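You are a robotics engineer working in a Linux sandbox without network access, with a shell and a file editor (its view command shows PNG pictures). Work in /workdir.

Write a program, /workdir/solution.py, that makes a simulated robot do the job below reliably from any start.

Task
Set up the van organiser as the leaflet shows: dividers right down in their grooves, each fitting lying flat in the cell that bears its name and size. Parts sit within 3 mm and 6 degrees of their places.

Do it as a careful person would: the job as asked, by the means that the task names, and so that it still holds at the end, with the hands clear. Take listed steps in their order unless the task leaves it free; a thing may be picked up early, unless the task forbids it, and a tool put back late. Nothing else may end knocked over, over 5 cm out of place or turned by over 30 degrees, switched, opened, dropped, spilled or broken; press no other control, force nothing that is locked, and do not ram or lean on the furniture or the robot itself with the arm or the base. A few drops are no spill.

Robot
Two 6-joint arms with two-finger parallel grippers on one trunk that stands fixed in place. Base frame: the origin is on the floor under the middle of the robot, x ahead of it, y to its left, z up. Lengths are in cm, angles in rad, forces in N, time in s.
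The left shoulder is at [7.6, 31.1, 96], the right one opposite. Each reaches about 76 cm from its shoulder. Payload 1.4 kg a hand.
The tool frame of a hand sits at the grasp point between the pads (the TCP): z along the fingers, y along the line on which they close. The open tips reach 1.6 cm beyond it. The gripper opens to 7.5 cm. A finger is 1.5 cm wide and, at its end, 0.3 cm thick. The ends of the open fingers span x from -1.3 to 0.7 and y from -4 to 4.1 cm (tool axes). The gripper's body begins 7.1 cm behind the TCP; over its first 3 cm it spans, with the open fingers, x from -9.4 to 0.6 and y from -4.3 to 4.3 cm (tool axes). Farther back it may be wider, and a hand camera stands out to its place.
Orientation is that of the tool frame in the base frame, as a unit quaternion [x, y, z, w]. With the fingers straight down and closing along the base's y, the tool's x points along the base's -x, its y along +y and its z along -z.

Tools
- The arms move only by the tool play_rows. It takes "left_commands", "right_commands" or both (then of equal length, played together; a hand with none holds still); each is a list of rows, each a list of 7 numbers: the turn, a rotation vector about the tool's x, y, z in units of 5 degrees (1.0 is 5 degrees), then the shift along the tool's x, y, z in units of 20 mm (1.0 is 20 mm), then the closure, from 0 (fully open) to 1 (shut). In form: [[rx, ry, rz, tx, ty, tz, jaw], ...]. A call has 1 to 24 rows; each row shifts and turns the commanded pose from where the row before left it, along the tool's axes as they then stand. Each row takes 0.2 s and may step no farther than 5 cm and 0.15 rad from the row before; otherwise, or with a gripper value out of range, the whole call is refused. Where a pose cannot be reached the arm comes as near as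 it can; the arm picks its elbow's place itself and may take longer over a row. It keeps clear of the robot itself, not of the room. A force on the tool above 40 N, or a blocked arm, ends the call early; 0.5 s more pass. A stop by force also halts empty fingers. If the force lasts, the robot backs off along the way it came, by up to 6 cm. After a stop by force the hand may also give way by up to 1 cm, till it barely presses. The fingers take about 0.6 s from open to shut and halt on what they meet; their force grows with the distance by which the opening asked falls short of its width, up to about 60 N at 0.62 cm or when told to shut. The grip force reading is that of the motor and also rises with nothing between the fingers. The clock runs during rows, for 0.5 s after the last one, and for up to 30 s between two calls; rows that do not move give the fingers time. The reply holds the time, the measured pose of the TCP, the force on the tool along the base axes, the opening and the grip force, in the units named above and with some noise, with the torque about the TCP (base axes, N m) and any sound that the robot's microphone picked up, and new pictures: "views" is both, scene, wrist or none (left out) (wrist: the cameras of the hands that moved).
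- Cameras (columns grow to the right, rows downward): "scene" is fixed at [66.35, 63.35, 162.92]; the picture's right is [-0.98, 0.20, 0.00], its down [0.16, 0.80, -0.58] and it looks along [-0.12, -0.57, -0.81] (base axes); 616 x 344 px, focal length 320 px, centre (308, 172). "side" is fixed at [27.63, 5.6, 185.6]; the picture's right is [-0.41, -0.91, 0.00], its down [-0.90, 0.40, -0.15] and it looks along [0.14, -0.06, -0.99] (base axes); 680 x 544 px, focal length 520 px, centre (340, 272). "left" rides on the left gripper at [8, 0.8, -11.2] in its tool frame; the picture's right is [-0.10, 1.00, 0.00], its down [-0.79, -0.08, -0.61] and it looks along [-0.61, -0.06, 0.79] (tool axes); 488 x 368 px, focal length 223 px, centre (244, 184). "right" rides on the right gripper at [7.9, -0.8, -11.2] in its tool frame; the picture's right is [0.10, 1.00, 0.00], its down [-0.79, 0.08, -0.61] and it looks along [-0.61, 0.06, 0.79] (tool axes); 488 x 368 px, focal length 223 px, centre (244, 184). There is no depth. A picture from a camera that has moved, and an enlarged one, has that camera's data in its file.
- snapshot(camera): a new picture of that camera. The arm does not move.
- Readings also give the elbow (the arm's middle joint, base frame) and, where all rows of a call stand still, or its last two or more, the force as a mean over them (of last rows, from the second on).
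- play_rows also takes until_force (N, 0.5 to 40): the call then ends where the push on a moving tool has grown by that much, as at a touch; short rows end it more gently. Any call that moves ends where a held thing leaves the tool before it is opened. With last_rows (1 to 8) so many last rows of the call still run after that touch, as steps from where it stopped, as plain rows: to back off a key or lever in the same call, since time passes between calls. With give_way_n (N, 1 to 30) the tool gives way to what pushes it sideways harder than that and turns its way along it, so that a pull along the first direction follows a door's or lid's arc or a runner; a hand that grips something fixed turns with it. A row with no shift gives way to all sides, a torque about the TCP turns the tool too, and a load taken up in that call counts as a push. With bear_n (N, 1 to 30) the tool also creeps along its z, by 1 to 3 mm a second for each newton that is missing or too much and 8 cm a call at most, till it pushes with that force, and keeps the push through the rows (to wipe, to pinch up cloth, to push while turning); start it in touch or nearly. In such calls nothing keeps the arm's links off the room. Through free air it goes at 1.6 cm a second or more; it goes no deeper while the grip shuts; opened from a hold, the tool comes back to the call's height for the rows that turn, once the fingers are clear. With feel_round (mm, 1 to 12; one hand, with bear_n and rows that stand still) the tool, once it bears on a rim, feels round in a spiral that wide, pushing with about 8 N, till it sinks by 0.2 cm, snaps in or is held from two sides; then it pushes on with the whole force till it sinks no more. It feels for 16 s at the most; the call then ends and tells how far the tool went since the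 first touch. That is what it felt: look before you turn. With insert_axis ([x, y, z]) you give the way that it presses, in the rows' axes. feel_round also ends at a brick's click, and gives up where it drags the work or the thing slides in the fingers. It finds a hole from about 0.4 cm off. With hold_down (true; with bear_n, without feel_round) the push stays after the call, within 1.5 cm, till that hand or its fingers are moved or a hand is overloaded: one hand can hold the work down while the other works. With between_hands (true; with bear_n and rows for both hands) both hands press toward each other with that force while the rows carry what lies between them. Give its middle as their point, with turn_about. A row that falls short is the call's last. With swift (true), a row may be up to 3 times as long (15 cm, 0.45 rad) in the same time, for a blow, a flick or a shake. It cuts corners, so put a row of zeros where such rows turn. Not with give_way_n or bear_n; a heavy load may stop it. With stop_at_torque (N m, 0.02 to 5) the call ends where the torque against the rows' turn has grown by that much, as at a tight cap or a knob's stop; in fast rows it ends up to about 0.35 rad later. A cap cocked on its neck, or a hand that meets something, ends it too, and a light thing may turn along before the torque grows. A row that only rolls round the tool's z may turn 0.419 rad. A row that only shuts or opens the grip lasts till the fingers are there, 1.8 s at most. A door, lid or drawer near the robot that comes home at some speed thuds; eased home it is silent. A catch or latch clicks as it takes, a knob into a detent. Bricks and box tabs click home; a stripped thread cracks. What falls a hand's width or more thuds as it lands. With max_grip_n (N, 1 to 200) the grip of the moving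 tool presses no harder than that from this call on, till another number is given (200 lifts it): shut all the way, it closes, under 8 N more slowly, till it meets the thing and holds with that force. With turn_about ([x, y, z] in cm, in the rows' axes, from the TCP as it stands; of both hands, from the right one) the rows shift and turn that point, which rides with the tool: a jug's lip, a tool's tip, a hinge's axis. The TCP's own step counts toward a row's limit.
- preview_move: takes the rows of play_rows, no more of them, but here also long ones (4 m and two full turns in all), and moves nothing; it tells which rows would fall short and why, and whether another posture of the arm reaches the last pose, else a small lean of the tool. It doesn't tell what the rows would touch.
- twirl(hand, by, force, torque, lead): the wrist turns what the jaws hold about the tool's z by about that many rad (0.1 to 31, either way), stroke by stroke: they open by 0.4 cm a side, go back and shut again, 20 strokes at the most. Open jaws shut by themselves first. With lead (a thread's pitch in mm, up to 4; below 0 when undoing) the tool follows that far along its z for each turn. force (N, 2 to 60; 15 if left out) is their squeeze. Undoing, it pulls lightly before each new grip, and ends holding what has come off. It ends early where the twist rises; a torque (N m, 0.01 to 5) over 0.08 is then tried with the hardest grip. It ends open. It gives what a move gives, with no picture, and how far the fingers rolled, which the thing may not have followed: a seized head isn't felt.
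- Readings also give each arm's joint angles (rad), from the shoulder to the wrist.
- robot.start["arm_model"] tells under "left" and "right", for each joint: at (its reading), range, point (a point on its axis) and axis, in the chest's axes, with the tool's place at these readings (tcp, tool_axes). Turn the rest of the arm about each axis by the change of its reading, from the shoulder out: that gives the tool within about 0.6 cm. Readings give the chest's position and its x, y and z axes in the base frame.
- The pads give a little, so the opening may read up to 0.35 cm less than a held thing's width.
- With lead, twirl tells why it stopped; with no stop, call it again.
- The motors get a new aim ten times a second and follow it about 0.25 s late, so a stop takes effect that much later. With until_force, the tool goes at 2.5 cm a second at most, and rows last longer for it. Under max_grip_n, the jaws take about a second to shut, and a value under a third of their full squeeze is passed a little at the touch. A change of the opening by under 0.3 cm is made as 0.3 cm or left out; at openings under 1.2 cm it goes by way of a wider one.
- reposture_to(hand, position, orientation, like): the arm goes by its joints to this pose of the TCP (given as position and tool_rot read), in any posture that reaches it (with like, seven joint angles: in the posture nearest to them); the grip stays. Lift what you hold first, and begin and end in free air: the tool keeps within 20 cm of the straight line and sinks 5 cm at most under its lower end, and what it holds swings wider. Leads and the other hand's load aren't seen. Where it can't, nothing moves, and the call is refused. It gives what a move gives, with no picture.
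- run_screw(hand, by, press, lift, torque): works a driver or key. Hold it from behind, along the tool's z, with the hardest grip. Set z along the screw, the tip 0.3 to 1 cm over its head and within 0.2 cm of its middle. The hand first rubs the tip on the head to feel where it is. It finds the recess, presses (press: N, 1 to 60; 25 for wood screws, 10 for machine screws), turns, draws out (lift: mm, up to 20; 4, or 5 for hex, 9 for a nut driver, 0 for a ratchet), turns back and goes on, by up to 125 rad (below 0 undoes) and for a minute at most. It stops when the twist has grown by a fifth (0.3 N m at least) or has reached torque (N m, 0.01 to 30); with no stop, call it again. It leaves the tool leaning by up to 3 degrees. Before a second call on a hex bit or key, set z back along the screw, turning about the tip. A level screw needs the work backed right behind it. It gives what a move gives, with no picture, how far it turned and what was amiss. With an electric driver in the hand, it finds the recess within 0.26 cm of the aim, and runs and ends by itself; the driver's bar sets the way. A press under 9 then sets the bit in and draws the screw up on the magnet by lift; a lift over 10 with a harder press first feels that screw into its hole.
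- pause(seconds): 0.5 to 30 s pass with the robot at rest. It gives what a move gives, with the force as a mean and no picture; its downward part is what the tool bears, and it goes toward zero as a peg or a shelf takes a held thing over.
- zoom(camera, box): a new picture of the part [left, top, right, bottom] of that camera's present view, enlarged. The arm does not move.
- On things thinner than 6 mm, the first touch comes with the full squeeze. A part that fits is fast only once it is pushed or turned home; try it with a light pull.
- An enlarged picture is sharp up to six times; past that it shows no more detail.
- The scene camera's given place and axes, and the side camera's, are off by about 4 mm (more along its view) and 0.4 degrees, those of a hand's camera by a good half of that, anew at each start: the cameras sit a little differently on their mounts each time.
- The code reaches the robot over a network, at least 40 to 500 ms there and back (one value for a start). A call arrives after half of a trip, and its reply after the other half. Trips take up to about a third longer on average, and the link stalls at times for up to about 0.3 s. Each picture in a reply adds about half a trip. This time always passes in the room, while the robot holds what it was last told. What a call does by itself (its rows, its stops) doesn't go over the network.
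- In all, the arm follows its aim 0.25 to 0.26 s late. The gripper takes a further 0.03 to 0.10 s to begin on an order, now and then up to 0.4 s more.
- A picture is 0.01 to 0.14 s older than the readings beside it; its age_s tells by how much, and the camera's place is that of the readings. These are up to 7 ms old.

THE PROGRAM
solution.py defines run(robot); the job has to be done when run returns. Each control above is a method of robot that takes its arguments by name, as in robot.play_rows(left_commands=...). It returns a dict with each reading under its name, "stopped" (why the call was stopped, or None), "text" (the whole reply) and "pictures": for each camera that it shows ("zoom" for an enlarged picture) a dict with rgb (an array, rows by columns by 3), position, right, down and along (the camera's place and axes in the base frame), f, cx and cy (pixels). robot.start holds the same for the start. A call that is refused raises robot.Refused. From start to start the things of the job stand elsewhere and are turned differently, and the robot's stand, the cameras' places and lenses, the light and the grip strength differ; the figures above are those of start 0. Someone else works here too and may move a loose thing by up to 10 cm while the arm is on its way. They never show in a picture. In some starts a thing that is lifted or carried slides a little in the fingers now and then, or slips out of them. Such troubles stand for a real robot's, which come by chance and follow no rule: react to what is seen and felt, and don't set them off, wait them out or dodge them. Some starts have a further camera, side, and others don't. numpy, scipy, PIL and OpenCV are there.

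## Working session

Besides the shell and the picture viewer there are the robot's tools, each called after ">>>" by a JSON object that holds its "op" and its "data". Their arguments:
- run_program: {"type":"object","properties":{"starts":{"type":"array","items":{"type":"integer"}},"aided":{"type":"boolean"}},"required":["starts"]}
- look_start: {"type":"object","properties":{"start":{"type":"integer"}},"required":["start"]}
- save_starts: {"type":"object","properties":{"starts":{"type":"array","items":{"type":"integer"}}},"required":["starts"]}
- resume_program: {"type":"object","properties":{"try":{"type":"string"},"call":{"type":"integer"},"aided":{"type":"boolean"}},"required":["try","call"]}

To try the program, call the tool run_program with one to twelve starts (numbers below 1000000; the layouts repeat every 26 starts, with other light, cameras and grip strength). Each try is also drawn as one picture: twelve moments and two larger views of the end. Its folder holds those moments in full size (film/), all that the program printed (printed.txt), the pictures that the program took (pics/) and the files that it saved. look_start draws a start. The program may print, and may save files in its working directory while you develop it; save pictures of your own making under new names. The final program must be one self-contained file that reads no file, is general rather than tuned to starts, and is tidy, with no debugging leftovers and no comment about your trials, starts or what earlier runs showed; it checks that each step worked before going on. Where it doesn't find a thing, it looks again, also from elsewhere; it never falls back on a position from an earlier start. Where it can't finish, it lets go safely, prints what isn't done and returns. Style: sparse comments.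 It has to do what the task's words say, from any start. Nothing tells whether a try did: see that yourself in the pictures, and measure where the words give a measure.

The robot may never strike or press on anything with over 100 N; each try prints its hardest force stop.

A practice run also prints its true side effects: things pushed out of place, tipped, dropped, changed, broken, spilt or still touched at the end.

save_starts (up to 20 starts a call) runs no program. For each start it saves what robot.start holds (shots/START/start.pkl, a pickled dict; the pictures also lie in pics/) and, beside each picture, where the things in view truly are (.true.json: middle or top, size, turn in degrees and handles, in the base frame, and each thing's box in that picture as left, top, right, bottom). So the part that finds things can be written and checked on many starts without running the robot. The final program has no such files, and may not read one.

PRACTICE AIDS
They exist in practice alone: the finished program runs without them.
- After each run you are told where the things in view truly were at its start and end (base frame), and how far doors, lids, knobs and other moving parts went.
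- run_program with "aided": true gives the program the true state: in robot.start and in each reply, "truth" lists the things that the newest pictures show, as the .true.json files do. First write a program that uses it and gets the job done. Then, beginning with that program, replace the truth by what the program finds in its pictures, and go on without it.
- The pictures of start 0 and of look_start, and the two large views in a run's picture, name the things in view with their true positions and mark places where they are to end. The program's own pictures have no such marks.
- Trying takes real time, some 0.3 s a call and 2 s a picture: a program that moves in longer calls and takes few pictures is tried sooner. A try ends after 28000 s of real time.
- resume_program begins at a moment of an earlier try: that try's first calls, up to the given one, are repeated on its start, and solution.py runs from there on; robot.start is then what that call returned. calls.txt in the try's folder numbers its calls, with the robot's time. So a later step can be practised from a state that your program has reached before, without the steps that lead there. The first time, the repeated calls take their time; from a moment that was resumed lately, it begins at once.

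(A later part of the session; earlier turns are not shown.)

```bash
cd /workdir && ls && wc -l src/*.py && cat solution.py && cat dev/wrap.py && cat dev/build.py
```

```text
dev
pics
runs
shots
solution.py
src
start0
view
   149 src/a_base.py
   318 src/b_things.py
   256 src/c_arm.py
   283 src/d_view.py
    17 src/dbgtool.py
   336 src/e_find.py
   160 src/f_plan.py
   272 src/g_look.py
   360 src/h_job.py
  2151 total
import sys; sys.path[:0]=['/workdir/src','/workdir/dev']
from wrap import *
import sys,builtins,os; sys.path[:0]=['/workdir/src','/workdir/dev']
from dbgtool import *
from h_job import *
S={'n':0,'o':None}
def tname(f): return 'yellow divider' if f.kind=='divider' else ('large ' if f.size==22 else 'small ')+f.kind
def terr(f,P,T):
    if not T or S['o'] is None: return ''
    m=apply(P,f.middle[None])[0];ts=[t for t in T if t['name']==tname(f)]
    if not ts: return 'not in truth'
    t=min(ts,key=lambda t:norm(np.array(t['centre'])-S['o']-m));c=m-(np.array(t['centre'])-S['o']);tr=[u for u in T if u['name']=='van organiser'];J=S['job'];w=''
    if tr and J.in_tray(P): dt=J.tray[:2,3]-(np.array(tr[0]['centre'])-S['o'])[:2];w=' tray %s %.1f/%.0f'%((dt*10).round(1),np.degrees(np.arctan2(J.tray[1,0],J.tray[0,0])),tr[0]['yaw']+90)
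    per={'cross':90,'coupling':180,'divider':180}.get(f.kind,360)
    R=P[:3,:3]@rot(-EZ*np.pi/2*(f.kind in('tee','elbow','divider')))
    y=(np.degrees(np.arctan2(R[1,0],R[0,0]))-t['yaw']+per/2)%per-per/2
    return 'ERR %s yaw %.1f tilt %.0f/%s'%((c*10).round(1),y,np.degrees(abs(np.arcsin(P[2,0])) if f.kind=='coupling' else np.arccos(min(1,P[2,2]))),t['tilt'])+w
def note(tag,v,f,P,share,others):
    S['n']+=1;d=untwist(inv(f.pose)@P)*[10,10,10,57,57,57]
    dbg('   ',S['n'],tag,f.name,'%.2f'%share,'d',d.round(1),terr(f,P,v.truth))
    im=v.rgb.copy()
    for Q,col in ((f.pose,(0,0,255)),(P,(255,0,0))):
        pts,uv,n,k=edges_in_view(v,f.edges(Q,v.eye),others)
        for u in uv: cv2.circle(im,tuple(int(x) for x in (u-.5)*8),7,col,-1,cv2.LINE_AA,3)
    cv2.putText(im,'%d %s %s %.2f'%(S['n'],tag,f.name,share),(4,16),0,.55,(255,255,255),2)
    os.makedirs('n',exist_ok=True);Image.fromarray(im.clip(0,255).astype(np.uint8)).save('n/%03d.jpg'%S['n'],quality=88)
    dump('note',v.picture,v.pose,v.mount,v.width,v.truth,S['n'],tag,f.name,f.pose,P,share,[(p.name,p.pose) for p in S['job'].parts if p is not f])
builtins.note=note
_i=Job.__init__
def init(self,robot):
    _i(self,robot);S['job']=self
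    o=inv(self.arms[0].model.base0)[:3,3];S['o']=np.array([round((o[0]-1.3)/5)*5+1.3,round((o[1]-2)/5)*5+2,73.2])
    dv=[t for t in robot.start.get('truth',[]) if 'div' in t['name']]
    if dv: S['o'][0]=dv[0]['centre'][0]+8.5;S['o'][1]=min([(t['centre'][1]-y for t in dv[:1] for y in RACK_Y)][0],key=lambda y:abs(y-S['o'][1]))
    dbg('origin',S['o'],o)
Job.__init__=init
def truly(job,arm):
    T=arm.reply.get('truth')
    if not T or not arm.load: return ''
    arm.carry();return terr(arm.load,arm.load.pose,T)
builtins.truly=truly

LAST={}
def watch_truth(T):
    """Logs things that moved without being held."""
    if not T: return
    J=S['job'];held=[tname(a.load) for a in J.arms if a.load]
    for name in {t['name'] for t in T}:
        ts=[t for t in T if t['name']==name]
        if 'div' in name: continue
        c=np.array(ts[0]['centre'])
        if name in LAST and name not in held and norm(c-LAST[name][0])>0.35 and not LAST[name][1]: dbg('MOVED',name,LAST[name][0]-S['o'],'->',c-S['o'],ts[0].get('tilt'),ts[0].get('yaw'))
        LAST[name]=c,name in held
builtins.watch_truth=watch_truth
import h_job
h_job.PATIENCE=3400
_d=builtins.dbg
def dbg2(*a):
    _d(*a)
    if str(a[0]).startswith('TROUBLE'):
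        S['t']=S.get('t',0)+1
        if S['t']>16: h_job.PATIENCE=0
builtins.dbg=dbg2

import json
if os.path.exists('/workdir/dev/inject.py'): exec(open('/workdir/dev/inject.py').read())
import sys,re
if len(sys.argv)>1 and sys.argv[1]=='dev':
    open('/workdir/solution.py','w').write("import sys; sys.path[:0]=['/workdir/src','/workdir/dev']\nfrom wrap import *\n");sys.exit()
out=''
for m in 'a_base b_things c_arm d_view e_find f_plan g_look h_job'.split():
    lines=[l for l in open(f'/workdir/src/{m}.py').read().split('\n') if not l.rstrip().endswith(('#DEV','#DBG'))]
    out+='\n'.join(lines).strip('\n')+'\n\n\n'
out=re.sub(r'\n{4,}','\n\n\n',out).rstrip('\n')+'\n'
dest=sys.argv[1] if len(sys.argv)>1 else '/workdir/solution.py'
open(dest,'w').write(out)
compile(out,dest,'exec');print(len(out.split('\n')),'lines')
```

```bash
cd /workdir && cat src/a_base.py src/b_things.py
```

```text
"""Sets up the van organiser: six dividers, then the large and the small fittings.

All places are in the tray's frame: origin under its middle, x to the far row, y to the left, cm.
"""
import collections
import contextlib
import functools
import itertools

import cv2
import numpy as np
from scipy.ndimage import gaussian_filter, gaussian_filter1d
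from scipy.optimize import linear_sum_assignment
from scipy.spatial.transform import Rotation

rad = np.radians
norm = np.linalg.norm
EX, EY, EZ = np.eye(3)
DOWN = np.diag([-1.0, 1.0, -1.0])


class Trouble(Exception):
    """A step did not work."""


class Hopeless(Exception):
    """There is no point in trying further."""


# ---------------------------------------------------------------- geometry

def rot(v):
    v = np.array(v, float)
    return Rotation.from_rotvec(v.reshape(-1, 3)).as_matrix().reshape(v.shape[:-1] + (3, 3))


def rotvec(R):
    return Rotation.from_matrix(np.array(R).reshape(-1, 3, 3)).as_rotvec().reshape(R.shape[:-2] + (3,))


def frame(R=np.eye(3), p=(0, 0, 0)):
    R, p = np.asarray(R, float), np.asarray(p, float)
    T = np.zeros(np.broadcast_shapes(R.shape[:-2], p.shape[:-1]) + (4, 4))
    T[..., :3, :3], T[..., :3, 3], T[..., 3, 3] = R, p, 1
    return T


def flat(x, y, z, yaw=0.0):
    return frame(rot(EZ * yaw), (x, y, z))


def inv(T):
    R = np.swapaxes(T[..., :3, :3], -1, -2)
    return frame(R, -(R @ T[..., :3, 3:])[..., 0])


def twist(v):
    return frame(rot(v[..., 3:]), v[..., :3])


def untwist(T):
    return np.concatenate([T[..., :3, 3], rotvec(T[..., :3, :3])], -1)


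def moved(T, shift):
    return frame(T[..., :3, :3], T[..., :3, 3] + shift)


def apply(T, points):
    return points @ np.swapaxes(T[..., :3, :3], -1, -2) + T[..., None, :3, 3]


def unit(v):
    return v / np.maximum(norm(v, axis=-1, keepdims=True), 1e-9)


def dot(a, b):
    return (a * b).sum(-1)


def between(A, B, t):
    """Poses on the straight way from A to B."""
    t = np.asarray(t, float)[..., None]
    turn = rotvec(A[:3, :3].T @ B[:3, :3])
    return frame(A[:3, :3] @ rot(t * turn), A[:3, 3] + t * (B[:3, 3] - A[:3, 3]))


def gap(A, B):
    """Distance and angle between poses."""
    d = untwist(inv(A) @ B)
    return norm(d[..., :3], axis=-1), norm(d[..., 3:], axis=-1)


def box_distance(points, box):
    d = np.maximum(box[0] - points, points - box[1])
    return norm(np.maximum(d, 0), axis=-1) + np.minimum(d.max(-1), 0)


# ---------------------------------------------------------------- the arm's links

UPPER, FORE, BEND, WRIST = 26.4, np.hypot(6, 24.5), np.arctan2(6, 24.5), 7.4
LIMITS = np.array([[-2.58, 3.01], [-1.53, 2.05], [0.42, 3.05], [-1.535, 1.535], [0.04, 3.1], [-2.059, 2.059]])


def radial(angle):
    c, s = np.cos(angle), np.sin(angle)
    return np.stack([c, s, 0 * c], -1), np.stack([-s, c, 0 * c], -1)


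def forward(q, side):
    """Tool pose in the base frame; side is 1 for the left arm and -1 for the right."""
    out, across = radial(-side * q[..., 0])
    _, q2, q3, q4, q5, q6 = np.moveaxis(q, -1, 0)[..., None]

    def link(angle):
        return out * np.sin(angle) + EZ * np.cos(angle)

    pitch = q2 + q3 + q4
    wrist = [6, 30 * side, 96] + 2 * out + UPPER * link(q2) + FORE * link(q2 + q3 - BEND) + WRIST * link(pitch)
    z = link(pitch) * np.sin(q5) - side * np.cos(q5) * across
    x = link(pitch + np.pi / 2)
    x = x * np.cos(q6) - side * np.cross(z, x) * np.sin(q6)
    return frame(np.stack([x, np.cross(z, x), z], -1), wrist + 16.63 * z + 4.4 * x)


def inverse(T, side):
    x, z = T[..., :3, 0], T[..., :3, 2]
    wrist = T[..., :3, 3] - 16.63 * z - 4.4 * x - [6, 30 * side, 96]
    yaw = np.arctan2(wrist[..., 1], wrist[..., 0])
    out, across = radial(yaw)
    pitch = np.arctan2(dot(z, out), z[..., 2]) % (2 * np.pi)
    r = dot(wrist, out) - 2 - WRIST * np.sin(pitch)
    h = wrist[..., 2] - WRIST * np.cos(pitch)
    elbow = np.arccos(np.clip((r * r + h * h - UPPER ** 2 - FORE ** 2) / (2 * UPPER * FORE), -1, 1))
    q2 = np.arctan2(r, h) - np.arctan2(FORE * np.sin(elbow), UPPER + FORE * np.cos(elbow))
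    x0 = out * np.cos(pitch)[..., None] - EZ * np.sin(pitch)[..., None]
    q5 = np.arccos(np.clip(-side * dot(z, across), -1, 1))
    q6 = -side * np.arctan2(dot(np.cross(x0, x), z), dot(x0, x))
    return np.stack([-side * yaw, q2, elbow + BEND, pitch - q2 - elbow - BEND, q5, q6], -1)


def joint_room(q):
    return np.minimum(q - LIMITS[:, 0], LIMITS[:, 1] - q).min(-1)


def stretch(q):
    """1 for a straight elbow, with which the arm is least exact, and about 0 for a well bent one."""
    return np.exp((LIMITS[2, 0] - q[..., 2]) / 0.14)

from a_base import *  #DEV

# ---------------------------------------------------------------- the things and the hand

HALF_X, HALF_Y, RIM, FLOOR, ROW = 10.24, 18.28, 3.98, 0.4, 5.05
WALLS = np.array([[[-10.25, -18.3, 0], [-9.95, 18.3, 4]], [[9.95, -18.3, 0], [10.25, 18.3, 4]],
                  [[-0.15, -18.3, 0], [0.15, 18.3, 4]],
                  [[-10.25, 18, 0], [10.25, 18.3, 4]], [[-10.25, -18.3, 0], [10.25, -18, 4]]])
RIBS = np.array([[[x, y - 0.4, 0], [x + 0.45, y + 0.4, 3.9]] for x in (-9.95, -0.6, 0.15, 9.5) for y in range(-12, 13, 3)])
BOARD = np.array([[-17, -42.5, -9], [15, 42.5, 0]])
TABLE = np.array([[-21.3, -56, -9], [60, 90, -1.2]])
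BENCH = np.array([[-21.3, -56], [45, 50]])
NEIGHBOURS = np.array([[5.5, 47.5, -2], [60, 90, 5]])
CHOCKS = np.array([[[x - 0.2, y, -1], [x + 0.2, y + 3, 0.5]] for x, y in ((6.5, 35), (8.5, 35), (-10.6, -38), (-12.9, -38))])
TRUNK = np.array([[-40, -40, 0], [18, 40, 98]])  # with the room that the arms keep from it, in the base frame
RACK_X, RACK_Y = -8.5, 23 + 3.4 * np.arange(6)
RAILS = np.array([[[RACK_X - 3, y + d - 0.25, -1], [RACK_X + 3, y + d + 0.25, 1.2]] for y in RACK_Y for d in (-0.4, 0.4)])
WORK_AREA = np.array([55, 0, 73.2])  # the middle of the bench's top, in the base frame

# Cells of the far row as y and half width of the printed outline; the near row is its mirror image.
CELLS = {'cross': (12, 5.26), 'tee': (1.5, 3.775), 'elbow': (-7.5, 3.775), 'coupling': (-15, 2.312)}
GROOVES, SPARE_GROOVES = {1: (-12, -3, 6), -1: (-6, 3, 12)}, (9, 6, 0, -3, -9)

# A finger in the tool's frame, level by level: z, least x, most x, thickness.
FINGER = np.array([[1.6, -0.6, 0.65, 0.3], [0.75, -1.3, 0.7, 0.4], [-0.3, -2.1, 0.75, 0.55], [-1.5, -3.3, 0.8, 0.85],
                   [-2.9, -4.6, 0.85, 1.4], [-4.2, -6.3, 0.9, 2.05], [-5.3, -9.6, 0.95, 2.5], [-6.8, -9.6, 1.0, 2.5]])
HAND_BOXES = [(-2.1, 0.75, 0.55, -0.3, 1.6), (-4.6, 0.85, 1.4, -2.9, -0.3), (-9.6, 1.0, 2.5, -7, -2.9)]
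BODY_BOXES = [[[-9.8, -4.8, -25], [1, 4.8, -6.6]], [[1, -2.2, -13.4], [9.6, 2.2, -10]]]
PLAY = 0.8  # the least by which the fingers open wider than a part


def finger_corners(width, side):
    return np.array([[[x, side * (width / 2 + y), z] for x in (x0, x1) for y in (0, thick)]
                     for z, x0, x1, thick in FINGER])


def shut_hand():
    """Balls that fill the hand, as x, y, z, radius and the side of the finger that they belong to."""
    balls = [(8.1, 0, -11.5, 1.4, 0), (5.5, 0, -12, 1.0, 0), (3.7, 0, -12, 1.0, 0), (1.5, 0, -12, 1.4, 0)]
    balls += [(-4.4, 0, z, r, 0) for z, r in ((-10.5, 3.4), (-13.5, 3.6), (-17, 4.2), (-21, 4.5))]
    balls += [(x, y, -7.7, 1.3, 0) for x in np.linspace(-8.5, -0.3, 5) for y in np.linspace(-3.5, 3.5, 4)]
    for z in (1.45, 0.95, 0.4, -0.2, -0.8, -1.5, -2.2, -2.9, -3.7, -4.6, -5.6):
        x0, x1, thick = (np.interp(-z, -FINGER[:, 0], FINGER[:, k]) for k in (1, 2, 3))
        for x in np.linspace(x0 + thick / 2, x1 - thick / 2, int((x1 - x0) / (0.3 + 0.6 * thick)) + 1):
            balls += [(x, side * thick / 2, z, thick / 2, side) for side in (1, -1)]
    return np.array(balls)


SHUT_HAND = shut_hand()


def hand_balls(width, side=0):
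    balls = SHUT_HAND[:, :4] + np.multiply.outer(np.minimum(width, 7.5) / 2, np.outer(SHUT_HAND[:, 4], (0, 1, 0, 0)))
    balls[..., 0, 1] = 0.8 * side
    return balls


class Solid:
    """A box, or a cylinder along its x."""

    def __init__(self, pose, half, cylinder=False):
        self.pose, self.half, self.cylinder = pose, np.array(half, float), cylinder
        self.bounds = pose[:3, 3] + np.outer((-1, 1), np.abs(pose[:3, :3]) @ self.half)

    @staticmethod
    def upright(box):
        box = np.array(box, float)
        return Solid(frame(p=box.mean(0)), (box[1] - box[0]) / 2)

    def placed(self, T):
        return Solid(T @ self.pose, self.half, self.cylinder)

    def distance(self, points):
        d = np.abs((points - self.pose[:3, 3]) @ self.pose[:3, :3])
        d = np.c_[d[:, 0], np.hypot(d[:, 1], d[:, 2])] - self.half[:2] if self.cylinder else d - self.half
        return norm(np.maximum(d, 0), axis=1) + np.minimum(d.max(1), 0)

    def outline(self):
        """Points whose hull is the solid."""
        if self.cylinder:
            a = np.arange(16) * np.pi / 8
            points = np.c_[np.repeat([-1, 1], 16), np.tile(np.cos(a), 2), np.tile(np.sin(a), 2)]
        else:
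            points = np.array(list(itertools.product((-1, 1), repeat=3)))
        return apply(self.pose, points * self.half)


TRAY = [Solid.upright(box) for box in (*WALLS, *RIBS, [[-10, -18, 0], [10, 18, FLOOR]])]


def clearance(solids, poses, balls, enough=2.0):
    """The least distance between the solids and the balls, for each pose of the balls."""
    points = apply(poses, balls[..., :3])
    shape = points.shape[:2]
    points, radius = points.reshape(-1, 3), np.broadcast_to(balls[..., 3], shape).ravel()
    least = np.full(len(points), enough, float)
    low, high = (points - (radius + enough)[:, None]).T.copy(), (points + (radius + enough)[:, None]).T.copy()
    span = low.min(1, initial=np.inf), high.max(1, initial=-np.inf)
    for solid in solids:
        (x0, y0, _), (x1, y1, top) = solid.bounds
        if (solid.bounds[1] > span[0]).all() and (solid.bounds[0] < span[1]).all():
            near = np.nonzero((low[2] < top) & (low[0] < x1) & (high[0] > x0) & (low[1] < y1) & (high[1] > y0))[0]
            least[near] = np.minimum(least[near], solid.distance(points[near]) - radius[near])
    return least.reshape(shape).min(1)


def ray_meets(solids, points, way, steps):
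    probes = (points[:, None] + steps[:, None] * way[:, None]).reshape(-1, 3)
    return np.min([s.distance(probes) for s in solids], 0).reshape(len(points), len(steps)).min(1) < -0.02


class Grasps:
    """Poses of the tool on a part, the way out of each, the width held and a cost.

    skew is the turn that the shutting fingers give the part; genes are the numbers that a grasp was made from.
    """

    def __init__(self, pose, away, width, cost, skew=0.0, genes=None):
        self.pose, self.away, self.width, self.cost, self.skew = pose, away, width, cost, skew + 0 * width
        self.genes = width if genes is None else genes

    @property
    def span(self):
        return self.width / np.cos(self.skew) + 1.6 * np.abs(np.tan(self.skew))

    def __getitem__(self, i):
        return Grasps(*[values[i] for values in vars(self).values()])

    def __add__(self, other):
        return Grasps(*map(np.concatenate, zip(vars(self).values(), vars(other).values())))


def tool_turn(yaw, pitch, roll=0.0):
    return rot(np.multiply.outer(roll, EX)) @ rot(np.multiply.outer(yaw, EZ)) @ rot(np.multiply.outer(pitch, -EY)) @ DOWN


def grid(*axes):
    return np.array(list(itertools.product(*axes)), float).T


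class Fitting:
    """A press fitting. Its origin is where its arms meet; they lie in its xy plane."""

    ARMS = {'cross': (0, 90, 180, 270), 'tee': (0, 90, 270), 'elbow': (0, 270), 'coupling': (0, 180)}
    PROOF = 0.5  # the least share of agreement with a picture that counts as having found it
    RING = {'cross': 2.285, 'tee': 2.085, 'elbow': 2.04, 'coupling': 1.135}  # how far out a sleeve's dark line lies
    # Ranges of a grasp's genes: which arm, which way round, whether by the ends, pitch, roll, distance from the end, depth,
    # skew, and the shift aside by which a finger wedges a coupling off a wall.
    PLAIN = np.array([[0, 0, 0, -0.6, -0.62, 0.55, 0.2, 0, 0], [0.999, 1, 1, 1.36, 0.62, 1.9, 0.8, 0, 0]])
    BOLD = np.array([[0, 0, 0, -0.6, -0.62, 0.55, 0.15, -0.9, -0.9], [0.999, 1, 1, 1.36, 0.62, 2.1, 0.8, 0.9, 0.9]])

    def __init__(self, kind, size):
        self.kind, self.size, self.name = kind, size, f'{kind} {size}'
        self.radius, self.waist, length = (1.298, 1.13, 1.667) if size == 22 else (0.965, 0.85, 1.512)
        self.ring = self.RING[kind]
        self.sleeve = self.ring - 0.66, self.ring + length
        self.reach = self.sleeve[1] + 0.15
        self.arms = rot(np.outer(rad(self.ARMS[kind]), EZ))
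        tips = self.arms[:, :, 0] * self.reach
        self.middle = (np.maximum(tips.max(0), self.radius) + np.minimum(tips.min(0), -self.radius)) / 2
        self.balls = np.array([[*(s * arm[:, 0]), self.radius + 0.1] for arm in self.arms
                               for s in np.linspace(0.3, self.reach - 0.6, 4)])
        self.points = np.array([arm @ (s, y * self.waist, z * self.waist) for arm in self.arms
                                for s in np.linspace(0.6, self.reach - 0.2, 5) for y, z in ((1, 0), (0, 1), (-1, 0), (0, -1))])
        self.turns = frame(self.arms if kind == 'cross' else self.arms[:1])
        if kind == 'coupling':
            self.turns = frame(np.array([arm @ rot(EX * a) for arm in self.arms for a in rad((0, -22.5, 22.5))]))
        row = 1 if size == 22 else -1
        self.target = moved(flat(row * ROW, row * CELLS[kind][0], FLOOR + self.radius), -self.middle)
        self.pose, self.last, self.eyes, self.failed, self.hemmed_in = None, None, [], [], False
        self.grasps = self.sample_grasps(np.random.default_rng(0))

    def solids(self, pose):
        solids = []
        for arm in self.arms:
            start = 0.3 if self.kind == 'elbow' else 0
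            for a, b, r in ((self.sleeve[0] - 0.12, self.sleeve[1], self.radius), (start, self.reach, self.waist)):
                solids.append(Solid(pose @ frame(arm, arm[:, 0] * (a + b) / 2), ((b - a) / 2, r, r), True))
        if self.kind == 'elbow':
            solids.append(Solid(pose @ flat(0.25, -0.25, 0, rad(45)), (0.6, self.waist, self.waist), True))
        return solids

    def edges(self, pose, eye):
        """Visible edge points, with direction, outward side and kind: 0 outline, 1 step, 2 dark line."""
        rows = []
        (inner, outer), r = self.sleeve, self.radius
        for arm in pose[:3, :3] @ self.arms:
            axis, origin = arm[:, 0], pose[:3, 3]
            across = (eye - origin) - dot(eye - origin, axis) * axis
            front, side = unit(across), unit(np.cross(axis, across))
            limb = np.arccos(min(0.9, r / norm(across)))
            for s, a in itertools.product(np.linspace(inner + 0.25, outer - 0.15, 8), (limb, -limb)):
                n = front * np.cos(a) + side * np.sin(a)
                rows.append(np.r_[origin + s * axis + r * n, axis, n, 0])
            open_end = dot(eye - origin - outer * axis, axis) > 0
            for a in np.linspace(-np.pi, np.pi, 30, endpoint=False):
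                n, along = front * np.cos(a) + side * np.sin(a), side * np.cos(a) - front * np.sin(a)
                facing = abs(a) < limb
                if facing or open_end:
                    rows.append(np.r_[origin + outer * axis + r * n, along, axis + 0.3 * n * (not facing), facing and open_end])
                if abs(a) < limb - 0.3:
                    rows.append(np.r_[origin + self.ring * axis + r * n, along, axis, 2])
        rows = np.array(rows)
        solids, way = self.solids(pose), unit(eye - rows[:, :3])
        hidden = ray_meets(solids, rows[:, :3], way, np.arange(0.3, 8, 0.4))
        backed = ray_meets(solids, rows[:, :3] + 0.2 * rows[:, 6:9], -way, np.arange(-0.4, 8, 0.4))
        rows[(rows[:, 9] == 0) & backed, 9] = 1
        rows = rows[~hidden]
        return rows[:, :3], rows[:, 3:6], rows[:, 6:9], rows[:, 9]

    @staticmethod
    def colour(view):
        return view.grey

    def upright(self, pose):
        """The same place, by the fitting's symmetry with its z pointing up."""
        if self.kind != 'coupling':
            axis = unit(np.array([1.0, -(self.kind == 'elbow'), 0]))
            return pose @ frame(rot(axis * np.pi * (pose[2, 2] < 0)))
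        x, y = pose[:3, 0], unit(np.cross(EZ, pose[:3, 0]))
        return frame(np.c_[x, y, np.cross(x, y)], pose[:3, 3])

    def sample_grasps(self, rng, count=9000, bold=False):
        genes = rng.uniform(*(self.BOLD if bold else self.PLAIN), (count, 9))
        genes[:, 4] = rng.normal(0, 0.25, count)
        genes[:, 7:] *= rng.integers(2, size=(count, 2))
        return self.make_grasps(genes)

    def make_grasps(self, genes):
        """Across a sleeve or, for some, along an arm from its end to the end or the back opposite."""
        genes = genes.clip(*self.BOLD)
        which, flip, end, pitch, roll, back, depth, skew, aside = genes.T.copy()
        k, end = (which * len(self.arms)).astype(int), (end < 0.25) & (self.kind != 'cross')
        roll[end], skew[end], aside[end | (self.kind != 'coupling')] = 0.35 * roll[end], 0, 0
        arms = self.arms[np.where(end & (self.kind != 'elbow'), 0, k)]
        behind = self.reach if self.kind == 'coupling' else self.waist
        point = arms[:, :, 0] * np.where(end, (self.reach - behind) / 2, self.reach - back)[:, None]
        if self.kind == 'elbow':
            point[end] += 0.5 * self.arms[1 - k[end], :, 0]
        width = np.where(end, self.reach + behind, 2 * self.radius)
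        cost = np.where(end, 2.5 + 1.5 * (self.kind == 'elbow') + 50 * roll ** 2, 5 * roll ** 2 + 3 * (back - 1.3) ** 2)
        cost += (pitch - 0.1) ** 2 + 6 * (depth - 0.65) ** 2 + 7 * skew ** 2 + 4 * aside ** 2
        cost += 0.15 * norm(point - self.arms[:, :, 0].mean(0) * self.reach * 0.55, axis=1)
        arms = arms @ rot(np.outer(skew + end * np.pi / 2, EZ))
        R, away = arms @ tool_turn(np.pi * flip.round(), pitch, roll), (arms @ rot(np.outer(roll, EX)))[:, :, 2]
        depth += (width / 2 - self.radius) * np.abs(np.sin(roll)) - 0.5 * np.abs(np.sin(pitch))
        grasps = Grasps(frame(R, point - away * depth[:, None] - 1.5 * R[:, :, 2]), away, width, cost, skew, genes)
        room = clearance(self.solids(np.eye(4)), grasps.pose, hand_balls(grasps.span + PLAY))
        grasps.cost += 2 * np.exp(-np.maximum(room, 0) / 0.12)
        grasps.pose = moved(grasps.pose, aside[:, None] * R[:, :, 1])
        return grasps[room > 0.08]


class Divider:
    """A plate along its x, upright when its z is. Its two lower corners are bevelled."""

    HALF = np.array([4.85, 0.1, 1.8])
    PROOF = 0.6
    name, kind = 'divider', 'divider'
    middle = np.zeros(3)
    turns = frame(rot([[0, 0, 0], [0, 0, np.pi]]))
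    balls = np.array([[x, 0, z, 0.5] for x in np.linspace(-4.5, 4.5, 9) for z in (-1.4, 0, 1.4)])
    points = grid(np.linspace(-4.65, 4.65, 10), [0], np.linspace(-1.6, 1.6, 4)).T

    def __init__(self, target):
        self.pose, self.last, self.eyes, self.failed, self.hemmed_in = None, None, [], [], False
        self.target = target
        self.grasps = self.by_faces(0, np.arange(-3, 3.1, 1), np.arange(-10, 51, 4))
        self.makeshift = self.by_edges()
        for side in range(4):
            self.makeshift += self.by_faces(side, (-3, -2, 2, 3) if side % 2 == 0 else (-0.8, 0, 0.8), np.arange(-50, 51, 10))

    def by_faces(self, side, places, pitches):
        """Grasps over one edge; side 0 is the top."""
        flip, pitch, x = grid((0, np.pi), rad(pitches), places)
        R, turn = tool_turn(flip, pitch), frame(rot(EY * side * np.pi / 2))
        tip = np.c_[x, 0 * x, 0 * x + self.HALF[0 if side % 2 else 2] - 1.25]
        cost = (pitch - 0.15) ** 2 + 0.06 * x ** 2
        return Grasps(turn @ frame(R, tip - 1.6 * R[:, :, 2]), np.tile(turn[:3, 2], (len(x), 1)), 0 * x + 0.2, cost)

    def by_edges(self):
        """Grasps with the very tips on the two long edges, for a plate that lies on its face."""
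        face, flip, pitch, x = grid((1, -1), (0, np.pi), rad(np.arange(-30, 46, 5)), np.arange(-3.5, 3.6, 0.5))
        R, turn = tool_turn(flip, pitch), frame(rot(np.outer(face, EX) * np.pi / 2))
        tip = np.c_[x, 0 * x, 0.05 + 0.62 * np.abs(np.sin(pitch))]
        cost = 1 + 8 * pitch ** 2 + 0.4 * (np.abs(x) - 1.8) ** 2
        return Grasps(turn @ frame(R, tip - 1.6 * R[:, :, 2]), turn[:, :3, 2], 0 * x + 2 * self.HALF[2], cost)

    def solids(self, pose):
        return [Solid(pose, self.HALF)]

    def edges(self, pose, eye):
        """Points of the outline (kind 0) and of the corners between lit faces (1), with direction and outward side."""
        rows, local = [], apply(inv(pose), eye[None])[0]
        for k, a, b in itertools.product(range(3), (1, -1), (1, -1)):
            along, u, v = np.roll(np.eye(3), -k, 0) * [[1], [a], [b]]
            facing = [local @ n > abs(n) @ self.HALF for n in (u, v)]
            if any(facing) and (k == 1 or not all(facing)):
                for s in np.linspace(-1, 1, (14, 2, 5)[k]) * (0.88, 0.4, 0.72)[k]:
                    rows.append(np.r_[(s * along + u + v) * self.HALF, along, u + v * (not all(facing)), all(facing)])
        rows, R = np.array(rows), pose[:3, :3]
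        return apply(pose, rows[:, :3]), rows[:, 3:6] @ R.T, rows[:, 6:9] @ R.T, rows[:, 9]

    @staticmethod
    def colour(view):
        return view.yellow

    @staticmethod
    def upright(pose):
        return pose @ frame(rot(EX * np.pi * (pose[2, 2] < -0.9)))


def groove(row, y):
    return flat(row * ROW, y, FLOOR + Divider.HALF[2])


SEATS = np.array([groove(row, y) @ turn for row in (1, -1) for y in range(-12, 13, 3) for turn in Divider.turns])
```

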